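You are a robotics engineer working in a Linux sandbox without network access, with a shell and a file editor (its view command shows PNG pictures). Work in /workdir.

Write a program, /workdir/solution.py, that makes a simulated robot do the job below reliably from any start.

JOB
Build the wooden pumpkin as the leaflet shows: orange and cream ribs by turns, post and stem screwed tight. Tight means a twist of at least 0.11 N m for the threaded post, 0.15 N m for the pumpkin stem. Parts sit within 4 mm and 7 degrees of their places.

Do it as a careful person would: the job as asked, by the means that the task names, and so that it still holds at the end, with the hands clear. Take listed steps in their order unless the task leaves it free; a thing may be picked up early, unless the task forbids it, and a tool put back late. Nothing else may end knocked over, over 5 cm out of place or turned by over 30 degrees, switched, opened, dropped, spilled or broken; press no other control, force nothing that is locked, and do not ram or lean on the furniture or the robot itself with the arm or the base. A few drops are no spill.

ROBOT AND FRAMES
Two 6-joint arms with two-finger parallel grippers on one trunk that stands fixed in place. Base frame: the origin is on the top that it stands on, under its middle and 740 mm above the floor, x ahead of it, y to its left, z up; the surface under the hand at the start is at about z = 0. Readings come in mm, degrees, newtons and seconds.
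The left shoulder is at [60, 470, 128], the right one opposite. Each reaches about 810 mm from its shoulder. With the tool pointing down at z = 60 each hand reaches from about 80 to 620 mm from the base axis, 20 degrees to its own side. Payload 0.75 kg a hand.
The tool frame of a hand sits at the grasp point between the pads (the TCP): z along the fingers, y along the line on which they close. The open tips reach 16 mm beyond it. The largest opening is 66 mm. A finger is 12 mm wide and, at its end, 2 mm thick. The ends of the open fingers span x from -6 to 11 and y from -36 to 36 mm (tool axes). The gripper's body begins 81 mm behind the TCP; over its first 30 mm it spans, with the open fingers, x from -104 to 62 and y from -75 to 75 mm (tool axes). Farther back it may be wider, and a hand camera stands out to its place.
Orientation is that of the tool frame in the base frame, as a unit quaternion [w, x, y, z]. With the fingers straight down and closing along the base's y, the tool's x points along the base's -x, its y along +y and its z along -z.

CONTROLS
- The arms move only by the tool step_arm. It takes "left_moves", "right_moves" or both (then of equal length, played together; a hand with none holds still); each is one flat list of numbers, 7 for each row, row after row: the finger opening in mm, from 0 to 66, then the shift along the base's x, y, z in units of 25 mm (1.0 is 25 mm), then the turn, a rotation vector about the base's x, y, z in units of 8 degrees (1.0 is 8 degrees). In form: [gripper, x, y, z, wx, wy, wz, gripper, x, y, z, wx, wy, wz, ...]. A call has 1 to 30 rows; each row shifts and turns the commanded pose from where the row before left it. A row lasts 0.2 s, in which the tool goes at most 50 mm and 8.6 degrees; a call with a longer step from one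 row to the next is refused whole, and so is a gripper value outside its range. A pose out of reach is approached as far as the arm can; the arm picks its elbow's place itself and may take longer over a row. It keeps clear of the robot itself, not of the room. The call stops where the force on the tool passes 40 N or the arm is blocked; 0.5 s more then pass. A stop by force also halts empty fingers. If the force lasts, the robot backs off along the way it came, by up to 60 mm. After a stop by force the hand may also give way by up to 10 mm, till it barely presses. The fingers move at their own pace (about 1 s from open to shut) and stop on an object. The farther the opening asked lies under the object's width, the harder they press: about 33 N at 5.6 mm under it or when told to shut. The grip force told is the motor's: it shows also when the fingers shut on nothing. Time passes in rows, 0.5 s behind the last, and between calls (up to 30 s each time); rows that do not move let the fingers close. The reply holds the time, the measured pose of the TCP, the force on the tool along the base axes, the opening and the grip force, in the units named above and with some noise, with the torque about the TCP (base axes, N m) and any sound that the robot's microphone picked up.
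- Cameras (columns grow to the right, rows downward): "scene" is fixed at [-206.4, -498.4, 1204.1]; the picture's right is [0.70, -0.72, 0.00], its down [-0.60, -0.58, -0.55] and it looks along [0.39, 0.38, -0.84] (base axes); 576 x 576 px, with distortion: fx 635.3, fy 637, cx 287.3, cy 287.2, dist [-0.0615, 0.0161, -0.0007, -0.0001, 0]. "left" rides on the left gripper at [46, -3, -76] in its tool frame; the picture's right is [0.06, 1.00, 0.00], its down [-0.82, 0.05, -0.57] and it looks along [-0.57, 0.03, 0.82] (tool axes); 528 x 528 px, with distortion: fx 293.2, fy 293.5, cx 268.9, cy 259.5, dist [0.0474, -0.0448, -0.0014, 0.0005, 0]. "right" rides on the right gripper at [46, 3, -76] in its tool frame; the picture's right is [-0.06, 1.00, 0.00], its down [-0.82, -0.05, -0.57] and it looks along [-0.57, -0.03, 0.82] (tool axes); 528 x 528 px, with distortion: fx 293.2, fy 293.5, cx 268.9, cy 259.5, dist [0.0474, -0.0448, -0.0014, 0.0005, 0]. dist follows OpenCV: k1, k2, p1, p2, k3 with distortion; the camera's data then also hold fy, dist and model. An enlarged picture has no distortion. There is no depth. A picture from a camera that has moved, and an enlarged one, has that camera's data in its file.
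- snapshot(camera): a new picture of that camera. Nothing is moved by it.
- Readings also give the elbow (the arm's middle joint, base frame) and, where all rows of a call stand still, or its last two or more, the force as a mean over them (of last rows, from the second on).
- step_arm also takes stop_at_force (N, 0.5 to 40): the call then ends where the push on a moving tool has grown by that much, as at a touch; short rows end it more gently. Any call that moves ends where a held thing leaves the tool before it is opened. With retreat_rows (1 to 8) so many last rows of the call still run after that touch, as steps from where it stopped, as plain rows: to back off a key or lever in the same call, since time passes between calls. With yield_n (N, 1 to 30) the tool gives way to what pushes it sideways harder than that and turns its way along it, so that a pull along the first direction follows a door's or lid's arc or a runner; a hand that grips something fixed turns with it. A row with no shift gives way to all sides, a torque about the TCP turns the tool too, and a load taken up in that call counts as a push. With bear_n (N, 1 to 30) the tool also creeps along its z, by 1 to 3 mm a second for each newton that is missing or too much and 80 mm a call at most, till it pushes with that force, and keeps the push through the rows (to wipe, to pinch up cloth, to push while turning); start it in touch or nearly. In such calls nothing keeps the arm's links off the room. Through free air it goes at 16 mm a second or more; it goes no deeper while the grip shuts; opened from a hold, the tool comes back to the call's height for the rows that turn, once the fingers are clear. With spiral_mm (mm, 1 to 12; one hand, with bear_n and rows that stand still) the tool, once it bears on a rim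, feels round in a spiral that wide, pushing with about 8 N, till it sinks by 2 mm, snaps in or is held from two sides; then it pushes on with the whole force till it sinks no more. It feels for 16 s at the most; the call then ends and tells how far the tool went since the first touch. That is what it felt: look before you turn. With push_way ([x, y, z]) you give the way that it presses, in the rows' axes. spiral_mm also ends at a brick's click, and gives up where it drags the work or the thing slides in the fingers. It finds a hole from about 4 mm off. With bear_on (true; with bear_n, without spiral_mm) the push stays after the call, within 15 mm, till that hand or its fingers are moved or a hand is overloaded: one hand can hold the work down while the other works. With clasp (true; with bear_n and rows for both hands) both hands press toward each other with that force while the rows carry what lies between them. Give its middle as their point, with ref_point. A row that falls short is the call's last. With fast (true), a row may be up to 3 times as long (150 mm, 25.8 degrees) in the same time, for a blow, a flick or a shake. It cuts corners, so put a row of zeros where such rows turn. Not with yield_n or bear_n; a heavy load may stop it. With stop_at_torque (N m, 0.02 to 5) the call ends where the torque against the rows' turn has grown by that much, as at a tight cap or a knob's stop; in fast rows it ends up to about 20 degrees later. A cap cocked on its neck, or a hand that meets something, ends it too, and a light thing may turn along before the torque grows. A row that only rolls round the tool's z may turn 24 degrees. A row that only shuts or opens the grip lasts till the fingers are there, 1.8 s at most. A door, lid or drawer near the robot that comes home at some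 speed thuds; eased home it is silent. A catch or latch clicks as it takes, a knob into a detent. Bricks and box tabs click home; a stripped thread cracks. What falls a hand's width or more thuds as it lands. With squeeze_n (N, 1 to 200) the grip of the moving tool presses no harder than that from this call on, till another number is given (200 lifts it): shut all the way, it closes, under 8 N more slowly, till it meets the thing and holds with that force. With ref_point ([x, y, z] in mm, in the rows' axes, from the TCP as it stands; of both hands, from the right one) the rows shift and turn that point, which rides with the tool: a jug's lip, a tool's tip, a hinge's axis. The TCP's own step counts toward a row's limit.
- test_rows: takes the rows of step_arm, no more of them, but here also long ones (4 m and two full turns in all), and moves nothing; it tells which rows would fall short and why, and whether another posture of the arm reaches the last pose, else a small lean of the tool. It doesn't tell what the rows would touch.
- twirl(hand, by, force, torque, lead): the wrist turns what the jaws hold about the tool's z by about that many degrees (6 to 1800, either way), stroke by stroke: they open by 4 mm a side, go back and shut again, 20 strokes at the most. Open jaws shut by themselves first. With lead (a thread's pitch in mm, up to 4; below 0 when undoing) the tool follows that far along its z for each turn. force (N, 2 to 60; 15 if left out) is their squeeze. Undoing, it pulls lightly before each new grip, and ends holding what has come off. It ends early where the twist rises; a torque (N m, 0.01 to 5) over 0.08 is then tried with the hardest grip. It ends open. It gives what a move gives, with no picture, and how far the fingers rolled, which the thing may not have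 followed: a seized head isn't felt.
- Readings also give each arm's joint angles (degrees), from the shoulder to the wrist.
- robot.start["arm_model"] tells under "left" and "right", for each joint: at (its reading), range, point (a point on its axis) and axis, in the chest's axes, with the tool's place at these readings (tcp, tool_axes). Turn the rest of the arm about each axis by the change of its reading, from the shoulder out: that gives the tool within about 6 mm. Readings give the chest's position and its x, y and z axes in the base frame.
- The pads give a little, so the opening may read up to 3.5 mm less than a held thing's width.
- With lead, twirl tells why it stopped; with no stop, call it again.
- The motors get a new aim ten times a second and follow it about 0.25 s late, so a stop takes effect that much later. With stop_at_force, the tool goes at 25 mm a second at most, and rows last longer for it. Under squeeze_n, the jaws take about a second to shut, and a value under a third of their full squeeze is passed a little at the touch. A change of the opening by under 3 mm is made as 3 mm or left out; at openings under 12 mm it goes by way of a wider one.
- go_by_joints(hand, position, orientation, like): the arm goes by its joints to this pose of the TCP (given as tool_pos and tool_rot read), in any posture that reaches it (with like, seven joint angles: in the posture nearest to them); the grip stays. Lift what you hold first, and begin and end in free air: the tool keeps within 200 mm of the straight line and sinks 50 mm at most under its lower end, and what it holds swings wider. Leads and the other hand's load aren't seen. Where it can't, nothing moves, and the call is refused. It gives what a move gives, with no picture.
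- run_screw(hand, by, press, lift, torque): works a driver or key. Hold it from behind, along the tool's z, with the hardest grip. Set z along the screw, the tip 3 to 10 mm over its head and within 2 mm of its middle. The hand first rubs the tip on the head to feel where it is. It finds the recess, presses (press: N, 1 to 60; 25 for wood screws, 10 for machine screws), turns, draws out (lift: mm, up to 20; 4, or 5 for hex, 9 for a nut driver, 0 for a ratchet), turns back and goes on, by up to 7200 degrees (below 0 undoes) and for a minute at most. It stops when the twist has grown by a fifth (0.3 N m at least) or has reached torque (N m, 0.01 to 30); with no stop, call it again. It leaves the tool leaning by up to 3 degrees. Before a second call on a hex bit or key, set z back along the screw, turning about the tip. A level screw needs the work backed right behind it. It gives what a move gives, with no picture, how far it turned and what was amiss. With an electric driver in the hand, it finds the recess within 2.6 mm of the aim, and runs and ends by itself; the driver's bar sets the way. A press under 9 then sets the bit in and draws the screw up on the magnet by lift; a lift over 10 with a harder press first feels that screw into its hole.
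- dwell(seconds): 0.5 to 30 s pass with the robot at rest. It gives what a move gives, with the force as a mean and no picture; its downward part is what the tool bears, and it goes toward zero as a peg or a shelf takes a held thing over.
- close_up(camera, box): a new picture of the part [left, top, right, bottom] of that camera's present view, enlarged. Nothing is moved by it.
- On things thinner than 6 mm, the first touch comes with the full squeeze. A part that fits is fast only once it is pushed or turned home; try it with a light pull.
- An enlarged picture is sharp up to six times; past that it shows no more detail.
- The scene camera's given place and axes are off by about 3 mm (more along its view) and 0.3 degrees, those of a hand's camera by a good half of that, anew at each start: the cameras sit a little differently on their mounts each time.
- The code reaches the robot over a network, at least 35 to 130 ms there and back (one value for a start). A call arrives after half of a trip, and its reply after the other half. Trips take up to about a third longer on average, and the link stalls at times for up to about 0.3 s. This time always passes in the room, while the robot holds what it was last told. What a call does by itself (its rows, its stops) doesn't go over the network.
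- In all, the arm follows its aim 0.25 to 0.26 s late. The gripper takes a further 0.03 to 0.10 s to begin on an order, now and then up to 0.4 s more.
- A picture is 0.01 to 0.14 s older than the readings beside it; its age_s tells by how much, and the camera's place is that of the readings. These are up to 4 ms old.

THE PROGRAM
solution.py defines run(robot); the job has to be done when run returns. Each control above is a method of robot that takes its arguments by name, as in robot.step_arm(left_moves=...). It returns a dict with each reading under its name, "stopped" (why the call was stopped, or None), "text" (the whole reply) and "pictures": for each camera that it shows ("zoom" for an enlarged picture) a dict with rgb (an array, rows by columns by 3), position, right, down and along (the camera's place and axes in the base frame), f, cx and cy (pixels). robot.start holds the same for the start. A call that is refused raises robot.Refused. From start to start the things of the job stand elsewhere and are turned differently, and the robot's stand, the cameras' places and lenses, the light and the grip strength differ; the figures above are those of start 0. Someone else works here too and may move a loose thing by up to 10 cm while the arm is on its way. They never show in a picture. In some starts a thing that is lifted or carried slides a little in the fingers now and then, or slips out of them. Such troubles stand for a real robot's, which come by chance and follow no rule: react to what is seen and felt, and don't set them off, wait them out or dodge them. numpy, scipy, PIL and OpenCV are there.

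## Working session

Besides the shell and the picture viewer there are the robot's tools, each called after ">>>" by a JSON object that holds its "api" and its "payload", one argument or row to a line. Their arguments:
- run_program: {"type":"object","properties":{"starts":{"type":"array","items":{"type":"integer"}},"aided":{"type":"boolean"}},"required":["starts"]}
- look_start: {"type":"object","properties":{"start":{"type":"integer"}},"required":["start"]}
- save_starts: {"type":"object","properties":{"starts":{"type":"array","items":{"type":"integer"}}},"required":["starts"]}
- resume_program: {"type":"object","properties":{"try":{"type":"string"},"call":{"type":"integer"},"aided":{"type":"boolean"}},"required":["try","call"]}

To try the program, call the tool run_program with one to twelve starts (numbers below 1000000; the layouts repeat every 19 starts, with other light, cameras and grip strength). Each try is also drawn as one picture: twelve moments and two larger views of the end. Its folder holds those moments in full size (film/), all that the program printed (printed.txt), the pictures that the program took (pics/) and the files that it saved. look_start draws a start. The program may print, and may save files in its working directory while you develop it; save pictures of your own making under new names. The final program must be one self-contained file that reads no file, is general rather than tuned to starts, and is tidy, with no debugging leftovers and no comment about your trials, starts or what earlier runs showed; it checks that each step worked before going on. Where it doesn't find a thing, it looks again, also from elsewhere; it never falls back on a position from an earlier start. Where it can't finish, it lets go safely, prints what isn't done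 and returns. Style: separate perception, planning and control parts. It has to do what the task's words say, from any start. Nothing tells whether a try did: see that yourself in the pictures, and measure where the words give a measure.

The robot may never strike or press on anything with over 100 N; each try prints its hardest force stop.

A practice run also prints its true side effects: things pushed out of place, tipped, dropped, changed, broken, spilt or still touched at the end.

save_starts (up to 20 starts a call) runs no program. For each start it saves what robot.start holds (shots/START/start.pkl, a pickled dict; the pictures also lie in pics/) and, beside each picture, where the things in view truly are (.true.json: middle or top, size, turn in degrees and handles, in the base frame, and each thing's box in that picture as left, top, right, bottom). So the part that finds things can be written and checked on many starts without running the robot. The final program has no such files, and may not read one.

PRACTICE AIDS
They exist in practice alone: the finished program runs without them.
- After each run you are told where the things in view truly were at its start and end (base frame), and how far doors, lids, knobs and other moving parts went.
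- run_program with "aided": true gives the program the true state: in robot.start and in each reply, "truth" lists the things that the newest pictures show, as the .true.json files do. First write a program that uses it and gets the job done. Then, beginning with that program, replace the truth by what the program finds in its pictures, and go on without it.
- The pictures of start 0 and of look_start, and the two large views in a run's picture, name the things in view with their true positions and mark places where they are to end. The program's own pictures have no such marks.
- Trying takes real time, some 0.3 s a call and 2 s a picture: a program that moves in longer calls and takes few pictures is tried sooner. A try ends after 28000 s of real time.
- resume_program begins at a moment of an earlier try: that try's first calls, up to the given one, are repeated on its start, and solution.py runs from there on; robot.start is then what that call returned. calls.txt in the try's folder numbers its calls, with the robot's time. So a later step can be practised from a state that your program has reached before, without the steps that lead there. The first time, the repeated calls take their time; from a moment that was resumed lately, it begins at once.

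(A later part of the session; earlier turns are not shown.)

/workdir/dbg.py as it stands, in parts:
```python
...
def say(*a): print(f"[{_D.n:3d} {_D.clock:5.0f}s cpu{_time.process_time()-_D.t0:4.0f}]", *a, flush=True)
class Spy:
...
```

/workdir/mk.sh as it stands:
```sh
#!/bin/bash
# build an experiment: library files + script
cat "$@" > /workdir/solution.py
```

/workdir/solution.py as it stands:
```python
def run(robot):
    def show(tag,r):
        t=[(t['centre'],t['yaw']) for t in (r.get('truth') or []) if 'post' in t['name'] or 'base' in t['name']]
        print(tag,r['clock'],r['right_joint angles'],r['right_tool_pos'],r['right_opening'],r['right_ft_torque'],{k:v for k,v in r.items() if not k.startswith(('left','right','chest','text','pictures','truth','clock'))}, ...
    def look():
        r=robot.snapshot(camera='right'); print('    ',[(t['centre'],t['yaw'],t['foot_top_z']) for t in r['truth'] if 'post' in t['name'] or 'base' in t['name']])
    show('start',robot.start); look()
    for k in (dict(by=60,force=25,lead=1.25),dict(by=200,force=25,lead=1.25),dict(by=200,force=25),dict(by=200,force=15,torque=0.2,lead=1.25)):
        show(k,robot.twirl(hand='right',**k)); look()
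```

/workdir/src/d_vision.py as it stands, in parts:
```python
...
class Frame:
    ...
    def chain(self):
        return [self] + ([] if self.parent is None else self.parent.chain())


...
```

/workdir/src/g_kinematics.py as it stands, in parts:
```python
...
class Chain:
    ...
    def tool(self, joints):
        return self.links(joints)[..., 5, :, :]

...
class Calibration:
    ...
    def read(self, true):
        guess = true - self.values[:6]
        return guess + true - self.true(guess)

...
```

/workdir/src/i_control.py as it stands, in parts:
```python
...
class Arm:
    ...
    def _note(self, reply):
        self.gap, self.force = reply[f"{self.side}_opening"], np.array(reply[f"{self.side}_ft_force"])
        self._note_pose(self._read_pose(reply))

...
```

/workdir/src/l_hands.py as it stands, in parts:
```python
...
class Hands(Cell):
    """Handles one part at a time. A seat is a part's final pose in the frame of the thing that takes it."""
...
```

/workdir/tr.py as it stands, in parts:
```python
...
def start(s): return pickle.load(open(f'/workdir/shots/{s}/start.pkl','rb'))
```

>>> {"api": "resume_program", "payload": {
  "try": "008_start1",
  "call": 122,
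  "aided": true
}}

```text
start 1: the program ran to its end; ended at 269 s after 9 calls; force stops 0; side effects: rp post is still touched; picture: runs/013_start1/film.png
truly, at the start (base frame, mm): round pumpkin base middle [252.0, -18.0, 19.0], turned -87.0 degrees; orange rib middle [427.0, 394.0, 78.0], turned 163.0 degrees; cream rib middle [402.0, 310.0, 78.0], turned 163.0 degrees; orange rib middle [415.0, 352.0, 78.0], turned 163.0 degrees; cream rib middle [450.0, -313.0, 78.0], turned 143.0 degrees; orange rib middle [477.0, -278.0, 78.0], turned 143.0 degrees; cream rib middle [389.0, 268.0, 78.0], turned 163.0 degrees; orange rib middle [423.0, -348.0, 78.0], turned 143.0 degrees; cream rib middle [397.0, -383.0, 78.0], turned 143.0 degrees; green crown middle [158.0, 149.0, 11.0], turned -96.0 degrees; wooden leaf middle [149.0, -188.0, 43.0], turned -178.0 degrees; wooden leaf middle [151.0, -232.0, 43.0], turned -178.0 degrees; threaded post middle [370.0, 228.0, 81.0], turned 73.0 degrees; pumpkin stem middle [327.0, -186.0, 22.0], turned 73.0 degrees; short rib rack middle [432.0, -327.0, 11.0], turned -127.0 degrees; long rib rack middle [396.0, 312.0, 11.0], turned -107.0 degrees
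truly, at the end (base frame, mm): round pumpkin base middle [252.0, -18.0, 19.0], turned -87.0 degrees; orange rib middle [427.0, 394.0, 78.0], turned 163.0 degrees; cream rib middle [402.0, 310.0, 78.0], turned 163.0 degrees; orange rib middle [415.0, 352.0, 78.0], turned 163.0 degrees; cream rib middle [450.0, -313.0, 78.0], turned 143.0 degrees; orange rib middle [477.0, -278.0, 78.0], turned 143.0 degrees; cream rib middle [389.0, 268.0, 78.0], turned 163.0 degrees; orange rib middle [423.0, -348.0, 78.0], turned 143.0 degrees; cream rib middle [397.0, -383.0, 78.0], turned 143.0 degrees; green crown middle [158.0, 149.0, 11.0], turned -96.0 degrees; wooden leaf middle [149.0, -188.0, 43.0], turned -178.0 degrees; wooden leaf middle [151.0, -232.0, 43.0], turned -178.0 degrees; threaded post middle [252.0, -18.0, 104.0], turned 4.0 degrees; leaf block middle [173.0, -210.0, 11.0], turned -88.0 degrees; long rib rack middle [396.0, 312.0, 11.0], turned -107.0 degrees; short rib rack middle [432.0, -327.0, 11.0], turned -127.0 degrees
False, False, False, False], 'tcp': [296.1, 356.9, 187.8], 'tool_axes': [[-0.9999, 0.0017, 0.0146], [0.0019, 1.0, 0.008], [-0.0145, 0.008, -0.9999]]}, 'right': {'at': [0.04, -3.68, 0.0, 99.26, 0.0, 85.54, 0.18], 'range': [[-175.0, 175.0], [-104.0, 70.0], [0.0, 0.0], [2.0, 178.0], [-175.0, 175.0], [-105.0, 126.0], [-175.0, 175.0]], 'point': [[60.0, -470.0, -48.0], [60.0, -470.0, 0.0], [60.0, -470.0, 0.0], [100.2, -470.0, 303.2], [299.2, -469.8, 283.8], [398.8, -469.8, 274.0], [396.7, -469.8, 169.3]], 'axis': [[0.0, 0.0, 1.0], [-0.0007, 1.0, 0.0], [0.0, 0.0, 0.0], [-0.0007, 1.0, 0.0], [0.9952, 0.0007, -0.0974], [-0.0007, 1.0, 0.0001], [-0.0196, 0.0001, -0.9998]], 'slides': [False, False, False, False, False, False, False], 'tcp': [394.9,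 -469.8, 74.3], 'tool_axes': [[-0.9998, 0.0032, 0.0189], [0.0032, 1.0, 0.0], [-0.0189, 0.0001, -0.9998]]}}} [([252.0, -18.0, 19.0], -87.0), ([252.0, -18.0, 104.0], 156.0)]
     [([252.0, -18.0, 19.0], -87.0, [0.0, 38.0]), ([252.0, -18.0, 104.0], 156.0, [29.0, 180.0])]
{'by': 60, 'force': 25, 'lead': 1.25} 198.8 [66.7, 27.5, 0.0, 67.8, 1.3, 84.7, 58.7] [250.0, -18.2, 139.3] 29.6 [-0.03, -0.04, 0.05] {'stopped': None, 'fingers rolled': 60.0, 'strokes': 1} [([252.0, -18.0, 19.0], -87.0), ([252.0, -18.0, 104.0], 95.0)]
     [([252.0, -18.0, 19.0], -87.0, [0.0, 38.0]), ([252.0, -18.0, 104.0], 95.0, [29.0, 179.0])]
{'by': 200, 'force': 25, 'lead': 1.25} 225.1 [66.6, 27.6, 0.0, 67.8, 1.4, 84.0, 175.2] [251.2, -16.2, 138.8] 18.6 [-0.16, 0.0, 0.08] {'stopped': 'the arm has no room for the strokes', 'fingers rolled': 93.0, 'strokes': 5} [([252.0, -18.0, 19.0], -87.0), ([252.0, -18.0, 104.0], 5.0)]
     [([252.0, -18.0, 19.0], -87.0, [0.0, 38.0]), ([252.0, -18.0, 104.0], 5.0, [29.0, 179.0])]
{'by': 200, 'force': 25} 247.2 [66.3, 27.5, 0.0, 67.9, 2.0, 83.8, 175.1] [251.6, -15.8, 138.8] 18.6 [0.0, -0.33, 0.14] {'stopped': 'the arm has no room for the strokes', 'fingers rolled': 3.0, 'strokes': 3} [([252.0, -18.0, 19.0], -87.0), ([253.0, -18.0, 104.0], 4.0)]
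     [([252.0, -18.0, 19.0], -87.0, [0.0, 38.0]), ([253.0, -18.0, 104.0], 4.0, [29.0, 179.0])]
{'by': 200, 'force': 15, 'torque': 0.2, 'lead': 1.25} 268.6 [66.0, 27.5, 0.0, 67.9, 2.7, 83.7, 175.1] [251.6, -15.5, 138.9] 18.8 [-0.08, -0.09, 0.05] {'stopped': 'the arm has no room for the strokes', 'fingers rolled': 3.0, 'strokes': 3} [([252.0, -18.0, 19.0], -87.0), ([252.0, -18.0, 104.0], 4.0)]
     [([252.0, -18.0, 19.0], -87.0, [0.0, 38.0]), ([252.0, -18.0, 104.0], 4.0, [29.0, 179.0])]
```

```bash
cd /workdir; cat > x4.py <<'E'
def run(robot):
    spy=Spy(robot); cell=Hands(spy); a=cell.arms[1]
    def roll(by,step,**k):
        n=int(np.ceil(abs(by)/step)); z=a.chain.tool(a.read)[:3,2]
        r=spy.step_arm(right_moves=[a.opening,0,0,0,*(z*by/n/8).tolist()]*n,**k); a._note(r); return r
    def show(tag,r):
        p=spy.snapshot(camera='right')
        say(tag,r['right_joint angles'][-1],r['right_tool_pos'],r['right_opening'],r['right_finger_force'],r['right_ft_force'],r['right_ft_torque'],[(t['centre'],t['yaw'],t['foot_top_z'][0]) for t in p['truth'] if 'post' in t['name'] or 'base' in t['name']])
    def grip(o,**k): a.opening=o; spy.step_arm(right_moves=[o,0,0,0,0,0,0],**k)
    for s in range(6):
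        grip(32); show('back',roll(-155-a.read[5],23)); grip(0)
        spy.step_arm(right_moves=[0,0,0,-(5 if s==0 else 1.1)/25,0,0,0])
        for k in range(2 if s<3 else 4):
            r=roll(310/(2 if s<3 else 4),8,stop_at_torque=0.25); show('fwd',r)
            if r['stopped']: break
        if r['stopped']: break
    for k in range(6): show('more',roll(1,1))
    for k in range(2): show('more',roll(10,4))
    show('relax',roll(-1,4))
E
./mk.sh src/[a-y]_*.py dbg.py x4.py
```

```text
(no output)
```

>>> {"api": "resume_program", "payload": {
  "try": "008_start1",
  "call": 122,
  "aided": true
}}

```text
start 1: the program crashed; ended at 193 s after 0 calls; force stops 0; side effects: none; picture: runs/014_start1/film.png
truly, at the start (base frame, mm): round pumpkin base middle [252.0, -18.0, 19.0], turned -87.0 degrees; orange rib middle [427.0, 394.0, 78.0], turned 163.0 degrees; cream rib middle [402.0, 310.0, 78.0], turned 163.0 degrees; orange rib middle [415.0, 352.0, 78.0], turned 163.0 degrees; cream rib middle [450.0, -313.0, 78.0], turned 143.0 degrees; orange rib middle [477.0, -278.0, 78.0], turned 143.0 degrees; cream rib middle [389.0, 268.0, 78.0], turned 163.0 degrees; orange rib middle [423.0, -348.0, 78.0], turned 143.0 degrees; cream rib middle [397.0, -383.0, 78.0], turned 143.0 degrees; green crown middle [158.0, 149.0, 11.0], turned -96.0 degrees; wooden leaf middle [149.0, -188.0, 43.0], turned -178.0 degrees; wooden leaf middle [151.0, -232.0, 43.0], turned -178.0 degrees; threaded post middle [370.0, 228.0, 81.0], turned 73.0 degrees; pumpkin stem middle [327.0, -186.0, 22.0], turned 73.0 degrees; short rib rack middle [432.0, -327.0, 11.0], turned -127.0 degrees; long rib rack middle [396.0, 312.0, 11.0], turned -107.0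 degrees
truly, at the end (base frame, mm): round pumpkin base middle [252.0, -18.0, 19.0], turned -87.0 degrees; orange rib middle [427.0, 394.0, 78.0], turned 163.0 degrees; cream rib middle [402.0, 310.0, 78.0], turned 163.0 degrees; orange rib middle [415.0, 352.0, 78.0], turned 163.0 degrees; cream rib middle [450.0, -313.0, 78.0], turned 143.0 degrees; orange rib middle [477.0, -278.0, 78.0], turned 143.0 degrees; cream rib middle [389.0, 268.0, 78.0], turned 163.0 degrees; orange rib middle [423.0, -348.0, 78.0], turned 143.0 degrees; cream rib middle [397.0, -383.0, 78.0], turned 143.0 degrees; green crown middle [158.0, 149.0, 11.0], turned -96.0 degrees; wooden leaf middle [149.0, -188.0, 43.0], turned -178.0 degrees; wooden leaf middle [151.0, -232.0, 43.0], turned -178.0 degrees; threaded post middle [252.0, -18.0, 104.0], turned 156.0 degrees; leaf block middle [173.0, -210.0, 11.0], turned -88.0 degrees; short rib rack middle [432.0, -327.0, 11.0], turned -127.0 degrees; long rib rack middle [396.0, 312.0, 11.0], turned -107.0 degrees
Traceback (most recent call last):
  File "solution.py", line 1696, in run
    spy=Spy(robot); cell=Hands(spy); a=cell.arms[1]
                         ~~~~~^^^^^
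  File "solution.py", line 1675, in _ci
    def _ci(s,robot): _D.cell=s; _cell_init(s,robot)
                                 ~~~~~~~~~~^^^^^^^^^
  File "solution.py", line 1430, in __init__
    self.arms = [Arm(robot, side) for side in ("left", "right")]
                 ~~~^^^^^^^^^^^^^
  File "solution.py", line 1121, in __init__
    self.calibration = Calibration(self.chain, inverse(self._read_pose(start)) @ picture_pose(start["pictures"][side]))
                                                                                              ~~~~~~~~~~~~~~~~~^^^^^^
KeyError: 'left'
```

```bash
cd /workdir; python - <<'E'
s=open('x4.py').read()
s=s.replace("spy=Spy(robot); cell=Hands(spy); a=cell.arms[1]","spy=Spy(robot); spy.start=_pickle.load(open('/workdir/shots/1/start.pkl','rb')); cell=Hands(spy); a=cell.arms[1]; a._note(robot.start)")
open('x4.py','w').write(s)
E
./mk.sh src/[a-y]_*.py dbg.py x4.py
```

```text
(no output)
```

>>> {"api": "resume_program", "payload": {
  "try": "008_start1",
  "call": 122,
  "aided": true
}}

```text
start 1: the program ran to its end; ended at 250 s after 45 calls; force stops 0; side effects: rp post is still touched; picture: runs/015_start1/film.png
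truly, at the start (base frame, mm): round pumpkin base middle [252.0, -18.0, 19.0], turned -87.0 degrees; orange rib middle [427.0, 394.0, 78.0], turned 163.0 degrees; cream rib middle [402.0, 310.0, 78.0], turned 163.0 degrees; orange rib middle [415.0, 352.0, 78.0], turned 163.0 degrees; cream rib middle [450.0, -313.0, 78.0], turned 143.0 degrees; orange rib middle [477.0, -278.0, 78.0], turned 143.0 degrees; cream rib middle [389.0, 268.0, 78.0], turned 163.0 degrees; orange rib middle [423.0, -348.0, 78.0], turned 143.0 degrees; cream rib middle [397.0, -383.0, 78.0], turned 143.0 degrees; green crown middle [158.0, 149.0, 11.0], turned -96.0 degrees; wooden leaf middle [149.0, -188.0, 43.0], turned -178.0 degrees; wooden leaf middle [151.0, -232.0, 43.0], turned -178.0 degrees; threaded post middle [370.0, 228.0, 81.0], turned 73.0 degrees; pumpkin stem middle [327.0, -186.0, 22.0], turned 73.0 degrees; short rib rack middle [432.0, -327.0, 11.0], turned -127.0 degrees; long rib rack middle [396.0, 312.0, 11.0], turned -107.0 degrees
truly, at the end (base frame, mm): round pumpkin base middle [257.0, -11.0, 19.0], turned -95.0 degrees; orange rib middle [427.0, 394.0, 78.0], turned 163.0 degrees; cream rib middle [402.0, 310.0, 78.0], turned 163.0 degrees; orange rib middle [415.0, 352.0, 78.0], turned 163.0 degrees; cream rib middle [450.0, -313.0, 78.0], turned 143.0 degrees; orange rib middle [477.0, -278.0, 78.0], turned 143.0 degrees; cream rib middle [389.0, 268.0, 78.0], turned 163.0 degrees; orange rib middle [423.0, -348.0, 78.0], turned 143.0 degrees; cream rib middle [397.0, -383.0, 78.0], turned 143.0 degrees; green crown middle [158.0, 149.0, 11.0], turned -96.0 degrees; wooden leaf middle [149.0, -188.0, 43.0], turned -178.0 degrees; wooden leaf middle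 [151.0, -232.0, 43.0], turned -178.0 degrees; threaded post middle [257.0, -11.0, 102.0], turned 117.0 degrees; pumpkin stem middle [327.0, -186.0, 22.0], turned 73.0 degrees; leaf block middle [173.0, -210.0, 11.0], turned -88.0 degrees; long rib rack middle [396.0, 312.0, 11.0], turned -107.0 degrees
26.4 [-7.0, -13.4, -1.8] [0.06, -0.14, 0.12] [([245.0, -20.0, 19.0], -93.0, 0.0), ([246.0, -20.0, 102.0], -120.0, 27.0)]
[ 21   229s cpu   0] back -153.5 [246.8, -15.2, 124.2] 32.0 0.1 [4.7, 13.2, 1.3] [-0.05, -0.09, -0.15] [([245.0, -20.0, 19.0], -93.0, 0.0), ([245.0, -20.0, 102.0], -50.0, 27.0)]
[ 25   237s cpu   0] fwd -0.1 [238.9, -16.9, 130.1] 13.2 26.3 [-10.2, -19.6, -5.0] [0.2, 0.34, 0.2] [([245.0, -1.0, 19.0], -101.0, 0.0), ([245.0, -1.0, 102.0], 137.0, 27.0)]
[ 26   241s cpu   0] STOPPED step_arm stopped in row 13 (right hand): the held thing left the tool; the commanded pose is now the measured one
[ 26   241s cpu   0] NOTE step_arm stopped in row 13 (right hand) : the held thing left the tool; the commanded pose is now the measured one
[ 27   241s cpu   0] fwd 98.6 [232.1, -10.4, 129.8] 0.0 20.4 [3.8, 11.9, 2.9] [-0.06, 0.07, -0.01] [([257.0, -11.0, 19.0], -95.0, 0.0), ([257.0, -11.0, 102.0], 116.0, 27.0)]
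[ 29   242s cpu   0] more 99.2 [231.8, -11.1, 129.8] 0.0 20.6 [-3.0, -8.1, -3.4] [0.1, 0.01, 0.14] [([257.0, -11.0, 19.0], -95.0, 0.0), ([257.0, -11.0, 102.0], 116.0, 27.0)]
[ 31   243s cpu   0] more 100.3 [232.0, -10.3, 129.6] 0.0 20.5 [2.2, 7.9, 2.4] [-0.05, 0.1, 0.12] [([257.0, -11.0, 19.0], -95.0, 0.0), ([257.0, -11.0, 102.0], 116.0, 27.0)]
[ 33   243s cpu   0] more 100.8 [231.4, -11.0, 129.9] 0.0 20.2 [-3.1, -8.7, -3.4] [0.13, 0.07, 0.16] [([257.0, -11.0, 19.0], -95.0, 0.0), ([257.0, -11.0, 102.0], 116.0, 27.0)]
[ 35   244s cpu   0] more 102.2 [231.7, -10.4, 129.7] 0.0 20.6 [3.4, 11.1, 2.8] [-0.1, 0.07, 0.09] [([257.0, -11.0, 19.0], -95.0, 0.0), ([257.0, -11.0, 102.0], 116.0, 27.0)]
[ 37   245s cpu   0] more 103.4 [231.5, -10.3, 129.6] 0.0 20.6 [4.0, 12.8, 2.6] [-0.03, 0.12, 0.1] [([257.0, -11.0, 19.0], -95.0, 0.0), ([257.0, -11.0, 102.0], 116.0, 27.0)]
[ 39   246s cpu   0] more 104.0 [231.5, -11.1, 132.4] 0.0 20.8 [-5.0, -16.0, -3.8] [0.1, 0.05, 0.13] [([257.0, -11.0, 19.0], -95.0, 0.0), ([257.0, -11.0, 102.0], 116.0, 27.0)]
[ 41   247s cpu   0] more 114.3 [230.9, -9.4, 131.9] 0.0 20.8 [-0.6, -0.1, 0.1] [-0.1, 0.13, 0.12] [([257.0, -11.0, 19.0], -95.0, 0.0), ([257.0, -11.0, 102.0], 116.0, 27.0)]
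[ 43   248s cpu   0] more 123.8 [229.5, -7.9, 131.6] 0.0 20.9 [-0.2, 2.3, 0.8] [-0.26, 0.08, 0.19] [([257.0, -11.0, 19.0], -95.0, 0.0), ([257.0, -11.0, 102.0], 117.0, 27.0)]
[ 45   249s cpu   0] relax 123.8 [229.6, -7.8, 131.5] 0.0 20.4 [1.4, 9.3, 3.6] [0.06, 0.04, -0.05] [([257.0, -11.0, 19.0], -95.0, 0.0), ([257.0, -11.0, 102.0], 117.0, 27.0)]
```

```bash
cd /workdir; ls; ls src runs; wc -l src/*; cat src/a_math.py src/b_shapes.py src/c_kit.py
```

```text
ba.py
dbg.py
dev.py
e1.py
e2.py
e3.py
m1.py
m10.py
m11.py
m12.py
m13.py
m14.py
m15.py
m16.py
m17.py
m18.py
m19.py
m2.py
m3.py
m4.py
m5.py
m6.py
m7.py
m8.py
m9.py
mk.sh
mont.py
old
pics
plot.py
runs
shots
solution.py
src
start0
tr.py
v
vlib.py
x1.py
x2.py
x3.py
x4.py
xlib.py
runs:
002_start1
003_start1
004_start1
005_start1
006_start1
007_start1
008_start1
009_start2
009_start5
010_start2
011_start2
012_start2
013_start1
014_start1
015_start1

src:
a_math.py
b_shapes.py
c_kit.py
d_vision.py
e_search.py
f_world.py
g_kinematics.py
h_planning.py
i_control.py
j_eyes.py
k_cell.py
l_hands.py
   87 src/a_math.py
  155 src/b_shapes.py
   41 src/c_kit.py
  285 src/d_vision.py
  109 src/e_search.py
  119 src/f_world.py
  117 src/g_kinematics.py
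  186 src/h_planning.py
  158 src/i_control.py
  164 src/j_eyes.py
  101 src/k_cell.py
  113 src/l_hands.py
 1635 total
import itertools
from collections import namedtuple

import cv2
import numpy as np
from scipy.ndimage import minimum_filter1d
from scipy.optimize import least_squares, linear_sum_assignment
from scipy.spatial.transform import Rotation

# =====================================================================================
# Rigid motions. A pose is a 4 x 4 matrix; lengths are in mm, angles in degrees.
# =====================================================================================

DEG = np.pi / 180
UP = np.array([0.0, 0.0, 1.0])
TWIST_UNITS = np.array([1, 1, 1, DEG, DEG, DEG])


def pose(rotation=np.eye(3), place=(0, 0, 0)):
    result = np.eye(4)
    result[:3, :3] = rotation
    result[:3, 3] = place
    return result


def shift(x=0.0, y=0.0, z=0.0):
    return pose(place=(x, y, z))


def turn(x=0.0, y=0.0, z=0.0):
    """The turn by a rotation vector."""
    return pose(cv2.Rodrigues(np.array([x, y, z], float) * DEG)[0])


def from_twist(twist):
    return shift(*twist[:3]) @ turn(*twist[3:])


def to_twist(motion):
    return np.r_[motion[:3, 3], Rotation.from_matrix(motion[:3, :3]).as_rotvec() / DEG]


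def inverse(motion):
    return pose(motion[:3, :3].T, -motion[:3, :3].T @ motion[:3, 3])


def carry(motion, points):
    return np.asarray(points, float) @ motion[:3, :3].T + motion[:3, 3]


def unit(vectors):
    vectors = np.asarray(vectors, float)
    return vectors / (np.linalg.norm(vectors, axis=-1, keepdims=True) + 1e-12)


def length(vectors):
    return np.linalg.norm(vectors, axis=-1)


def squared_up(matrix):
    """The rotation nearest to a matrix of rounded axes."""
    u, _, vt = np.linalg.svd(matrix)
    return u @ vt


def bearing(vector):
    return np.arctan2(vector[1], vector[0]) / DEG


def wrap(angle, period=360.0):
    return (angle + period / 2) % period - period / 2


def angle_between(a, b):
    return np.arccos(np.clip(unit(a) @ unit(b), -1, 1)) / DEG


def tilt(motion):
    return angle_between(motion[:3, 2], UP)


def upright(motion, height=None):
    """The same pose stood upright, and at this height if one is given."""
    x, y, z = motion[:3, 3]
    return shift(x, y, z if height is None else height) @ turn(z=bearing(motion[:3, 0]))


# =====================================================================================
# Shapes of the kit's parts
# =====================================================================================

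class Section:
    """A flat outline with the signed distance to it (negative inside)."""
    MARGIN = 45.0

    def __init__(self, outline):
        outline = np.asarray(outline, float)
        self.step = max(0.25, np.ptp(outline, axis=0).max() / 600)
        self.low = outline.min(0) - self.MARGIN
        self.high = outline.max(0) + self.MARGIN
        columns, rows = np.ceil((self.high - self.low) / self.step).astype(int) + 1
        inside = np.zeros((rows, columns), np.uint8)
        cv2.fillPoly(inside, [np.round((outline - self.low) / self.step * 16).astype(np.int32)], 1, shift=4)
        self.field = self.step * (cv2.distanceTransform(1 - inside, cv2.DIST_L2, 5)
                                  - cv2.distanceTransform(inside, cv2.DIST_L2, 5) + inside)

    def distance(self, a, b):
        ca, cb = np.clip(a, self.low[0], self.high[0]), np.clip(b, self.low[1], self.high[1])
        rows = np.rint((cb - self.low[1]) / self.step).astype(int)
        columns = np.rint((ca - self.low[0]) / self.step).astype(int)
        near, beyond = self.field[rows, columns], np.hypot(a - ca, b - cb)
        return np.where(beyond > 0, np.maximum(beyond + self.MARGIN, np.hypot(near, beyond)), near)


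def along_outline(outline, spacing, closed=True):
    """Points spread along an anticlockwise outline, with its direction and outward normal there."""
    outline = np.asarray(outline, float)
    points, directions = [], []
    for start, end in zip(outline if closed else outline[:-1], np.roll(outline, -1, 0)):
        count = max(1, round(length(end - start) / spacing))
        points += [start + (end - start) * (k + 0.5) / count for k in range(count)]
        directions += [unit(end - start)] * count
    directions = np.array(directions)
    return np.array(points), directions, np.c_[directions[:, 1], -directions[:, 0]]


class Shape:
    """A solid as points on its edges. Each has a direction, the normals of two faces and a kind."""
    SMOOTH, SHARP, HOLE, OPENING = range(4)

    def __init__(self):
        self.points, self.directions, self.normal_a, self.normal_b = (np.zeros((0, 3)) for _ in range(4))
        self.kinds = np.zeros(0, int)
        self.skin = np.zeros((0, 3))
        self.facets = []

    def add_edges(self, points, directions, normal_a, normal_b, kind):
        for name, values in (("points", points), ("directions", directions),
                             ("normal_a", normal_a), ("normal_b", normal_b)):
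            setattr(self, name, np.r_[getattr(self, name), np.broadcast_to(values, points.shape)])
        self.kinds = np.r_[self.kinds, np.full(len(points), kind)]

    def add_hole(self, outline, height, place=np.eye(4), spacing=2.0, kind=HOLE):
        """The rim of a dark hole, or of an opening that light may show through, in a face that looks up."""
        points, directions, normals = along_outline(outline, spacing)
        raised = [np.c_[values, np.zeros(len(values))] for values in (points, directions, normals)]
        rotation = place[:3, :3].T
        self.add_edges(carry(place, raised[0] + height * UP), raised[1] @ rotation, UP, raised[2] @ rotation, kind)
        return self

    def finish(self, corners):
        self.low, self.high = corners.min(0), corners.max(0)
        self.middle = (self.low + self.high) / 2
        self.radius = length(corners - self.middle).max()


class Prism(Shape):
    """An anticlockwise outline drawn out from `near` to `far`; `axes` are its two axes and the third one."""

    def __init__(self, outline, near, far, axes=np.eye(3), spacing=3.0):
        super().__init__()
        outline = np.asarray(outline, float)
        self.section, self.axes, self.near, self.far = Section(outline), np.asarray(axes, float), near, far

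        def place(flat, depth=0.0):
            return np.c_[flat, np.broadcast_to(depth, len(flat))] @ self.axes

        points, directions, normals = along_outline(outline, spacing)
        for depth, side in ((near, -1), (far, 1)):
            self.add_edges(place(points, depth), place(directions), side * self.axes[2], place(normals), self.SHARP)
        sides = unit(np.roll(outline, -1, 0) - outline)
        outward = np.c_[sides[:, 1], -sides[:, 0]]
        for part in np.arange(0.5, 2 * round((far - near) / 2 / spacing + 0.49)):
            depth = near + (far - near) * part / (2 * round((far - near) / 2 / spacing + 0.49))
            self.add_edges(place(outline, depth), self.axes[2], place(outward), place(np.roll(outward, 1, 0)),
                           self.SMOOTH)
        front, back = place(outline, near), place(outline, far)
        self.facets = [front[None], back[None], np.stack([front, np.roll(front, -1, 0), np.roll(back, -1, 0), back], 1)]
        grid = np.mgrid[tuple(slice(a, b, spacing) for a, b in zip(outline.min(0), outline.max(0)))].reshape(2, -1).T
        self.skin = place(grid[self.section.distance(*grid.T) < -1.5], (near + far) / 2)
        self.finish(np.r_[front, back])

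    def distance(self, points):
        a, b, c = np.moveaxis(points @ self.axes.T, -1, 0)
        flat, deep = self.section.distance(a, b), np.maximum(self.near - c, c - self.far)
        return np.where((flat > 0) & (deep > 0), np.hypot(flat, deep), np.maximum(flat, deep))


class Lathe(Shape):
    """A profile of (radius, height) points, from the bottom to the top, turned about z."""

    def __init__(self, profile, spacing=3.0, sides=48):
        super().__init__()
        profile = np.asarray(profile, float)
        self.section = Section(np.r_[profile, profile[::-1] * [-1, 1]])

        def spin(flat, angles):
            flat = np.atleast_2d(flat)[:, None]
            return np.stack(np.broadcast_arrays(flat[..., 0] * np.cos(angles), flat[..., 0] * np.sin(angles),
                                                flat[..., 1]), -1).reshape(-1, 3)

        angles = np.arange(sides) * 2 * np.pi / sides
        points, directions, normals = along_outline(profile, spacing, closed=False)
        self.add_edges(spin(points, angles), spin(directions, angles), spin(normals, angles - np.pi / sides),
                       spin(normals, angles + np.pi / sides), self.SMOOTH)
        ways = unit(np.diff(profile, axis=0))
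        outward = np.r_[[[0, -1]], np.c_[ways[:, 1], -ways[:, 0]], [[0, 1]]]
        for corner, below, above in zip(profile, outward, outward[1:]):
            count = max(16, round(2 * np.pi * corner[0] / spacing))
            ring = np.arange(count) * 2 * np.pi / count
            self.add_edges(spin(corner, ring), spin([1, 0], ring + np.pi / 2), spin(below, ring), spin(above, ring),
                           self.SHARP if below @ above < 0.5 else self.SMOOTH)
        rings = spin(profile, angles[::2]).reshape(len(profile), -1, 3)
        beside = np.roll(rings, -1, 1)
        self.facets = [rings, np.stack([rings[:-1], beside[:-1], beside[1:], rings[1:]], 2).reshape(-1, 4, 3)]
        self.skin = spin(points * [0.6, 1], angles[::8])
        self.finish(rings.reshape(-1, 3))

    def distance(self, points):
        return self.section.distance(np.hypot(points[..., 0], points[..., 1]), points[..., 2])


def rectangle(x0, x1, y0, y1):
    return np.array([(x0, y0), (x1, y0), (x1, y1), (x0, y1)], float)


def circle(radius, corners=24):
    angles = np.arange(corners) * 2 * np.pi / corners
    return radius * np.c_[np.cos(angles), np.sin(angles)]


def rounded_block(size_x, size_y, height, corner=8.0):
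    arcs = [np.sign(arc[1]) * [size_x / 2 - corner, size_y / 2 - corner] + arc
            for arc in (np.roll(circle(corner, 12), -3 * k, 0)[:4] for k in range(4))]
    return Prism(np.concatenate(arcs), 0, height, spacing=5.0)


def plate(outline, spacing):
    """A 6 mm thick part that stands in its own xz plane."""
    return Prism(outline, -3, 3, axes=[(1, 0, 0), (0, 0, 1), (0, -1, 0)], spacing=spacing)


# =====================================================================================
# The kit. Ribs and leaves have their origin on the tenon's shoulder and x pointing outward,
# the base has its origin in the middle of its top, and all else in the middle of its foot.
# =====================================================================================

BASE_TOP, SLOT_RADIUS, STUD_HEIGHT = 24.0, 70.0, 14.0
POST_WOOD, POST_HEIGHT = 126.0, 150.0
CROWN_SEAT, CROWN_HEIGHT, LEAF_RADIUS = 116.0, 21.0, 21.0
RIB_TENON, LEAF_TENON = 16.0, 12.0
HOLDER_TOP, HOLDER_PITCH, POST_FOOT = 22.0, 44.0, 6.0
THREAD_LEAD, LEAFLET_HEIGHT = 1.25, 240.0
POST_TWIST, STEM_TWIST = 0.11, 0.15

BASE = Lathe([(97.4, -BASE_TOP + 1), (97.4, 0)], spacing=5.0)
for _slot in range(8):
    BASE.add_hole(rectangle(SLOT_RADIUS - 14.3, SLOT_RADIUS + 14.3, -3.3, 3.3), 0, turn(z=45 * _slot))
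STUD = Lathe([(3.9, 0), (3.9, STUD_HEIGHT - 1), (2.9, STUD_HEIGHT)], spacing=1.5, sides=24)
POST = Lathe([(10, 0), (10, 23), (8.7, 28), (10, 33), (10, 88), (8.7, 93), (10, 98), (10, POST_WOOD)], spacing=2.0)
POST_STUD = Lathe([(3.9, POST_WOOD), (3.9, POST_HEIGHT - 1), (2.9, POST_HEIGHT)], spacing=1.5, sides=24)
CROWN = Lathe([(29, 0), (29, CROWN_HEIGHT)], spacing=2.0).add_hole(circle(4.6), CROWN_HEIGHT, kind=Shape.OPENING)
for _slot in range(2):
    CROWN.add_hole(rectangle(LEAF_RADIUS - 4.9, LEAF_RADIUS + 4.9, -3.3, 3.3), CROWN_HEIGHT,
                   turn(z=180 * _slot), spacing=1.0, kind=Shape.OPENING)
STEM = Lathe([(12.2, 0), (12.2, 11), (10.3, 28), (7.8, 44)], spacing=1.5)
RIB = plate([
    (13, -15.6), (13.9, -14.7), (13.9, 0.2), (22.1, 6), (29.1, 13.4), (34.6, 22.1), (38.7, 31.6), (41.4, 41.3),
    (42.7, 51.5), (42.9, 61.8), (41.9, 72.1), (39.7, 82), (36.1, 91.6), (31.3, 100.4), (25, 108.3), (17.9, 115),
    (9.5, 120.6), (0, 125), (-10, 127.5), (-20.3, 127.8), (-30, 124.4), (-36.6, 115.8), (-46.9, 115.8),
    (-46.9, 123.2), (-49, 125.8), (-56, 125.8), (-56, 100.4), (-35, 102.8), (-25.2, 103.5), (-14.5, 103),
    (-4.5, 100), (3.8, 93.8), (10.1, 85.1), (14.3, 75.2), (16.4, 64.9), (16.6, 54.1), (15.3, 43.4), (12.4, 32.8),
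    (7.9, 22.8), (2.1, 13.6), (-5.1, 5.9), (-13.9, -0.3), (-13.9, -14.7), (-13, -15.6)], spacing=2.5)
LEAF = plate([
    (3.5, -12), (4.5, -11), (4.5, 0), (6.6, 0), (15.1, 13.8), (18.3, 10.7), (21.6, 1.4), (26.2, 9.8), (25.8, 14.6),
    (35.7, 10.4), (37.6, 13.8), (49.2, 15.3), (41.4, 20.8), (41.2, 24.6), (32.1, 27.6), (43.6, 32.9), (41.2, 36),
    (45.6, 47.1), (34.1, 44.1), (31.3, 47.2), (24.7, 37.1), (22.9, 45.4), (19.4, 46), (14.5, 55.2), (11.3, 43.3),
    (7.7, 41.8), (10.9, 31.4), (6.1, 32.4), (-2.3, 28.9), (6.1, 24.6), (8.7, 21), (-3.9, 7.5), (-5.6, 0),
    (-4.5, 0), (-4.5, -11), (-3.5, -12)], spacing=1.5)
LONG_RACK, SHORT_RACK = rounded_block(100, 220, HOLDER_TOP), rounded_block(100, 180, HOLDER_TOP)
LEAF_BLOCK = rounded_block(60, 90, HOLDER_TOP)
```

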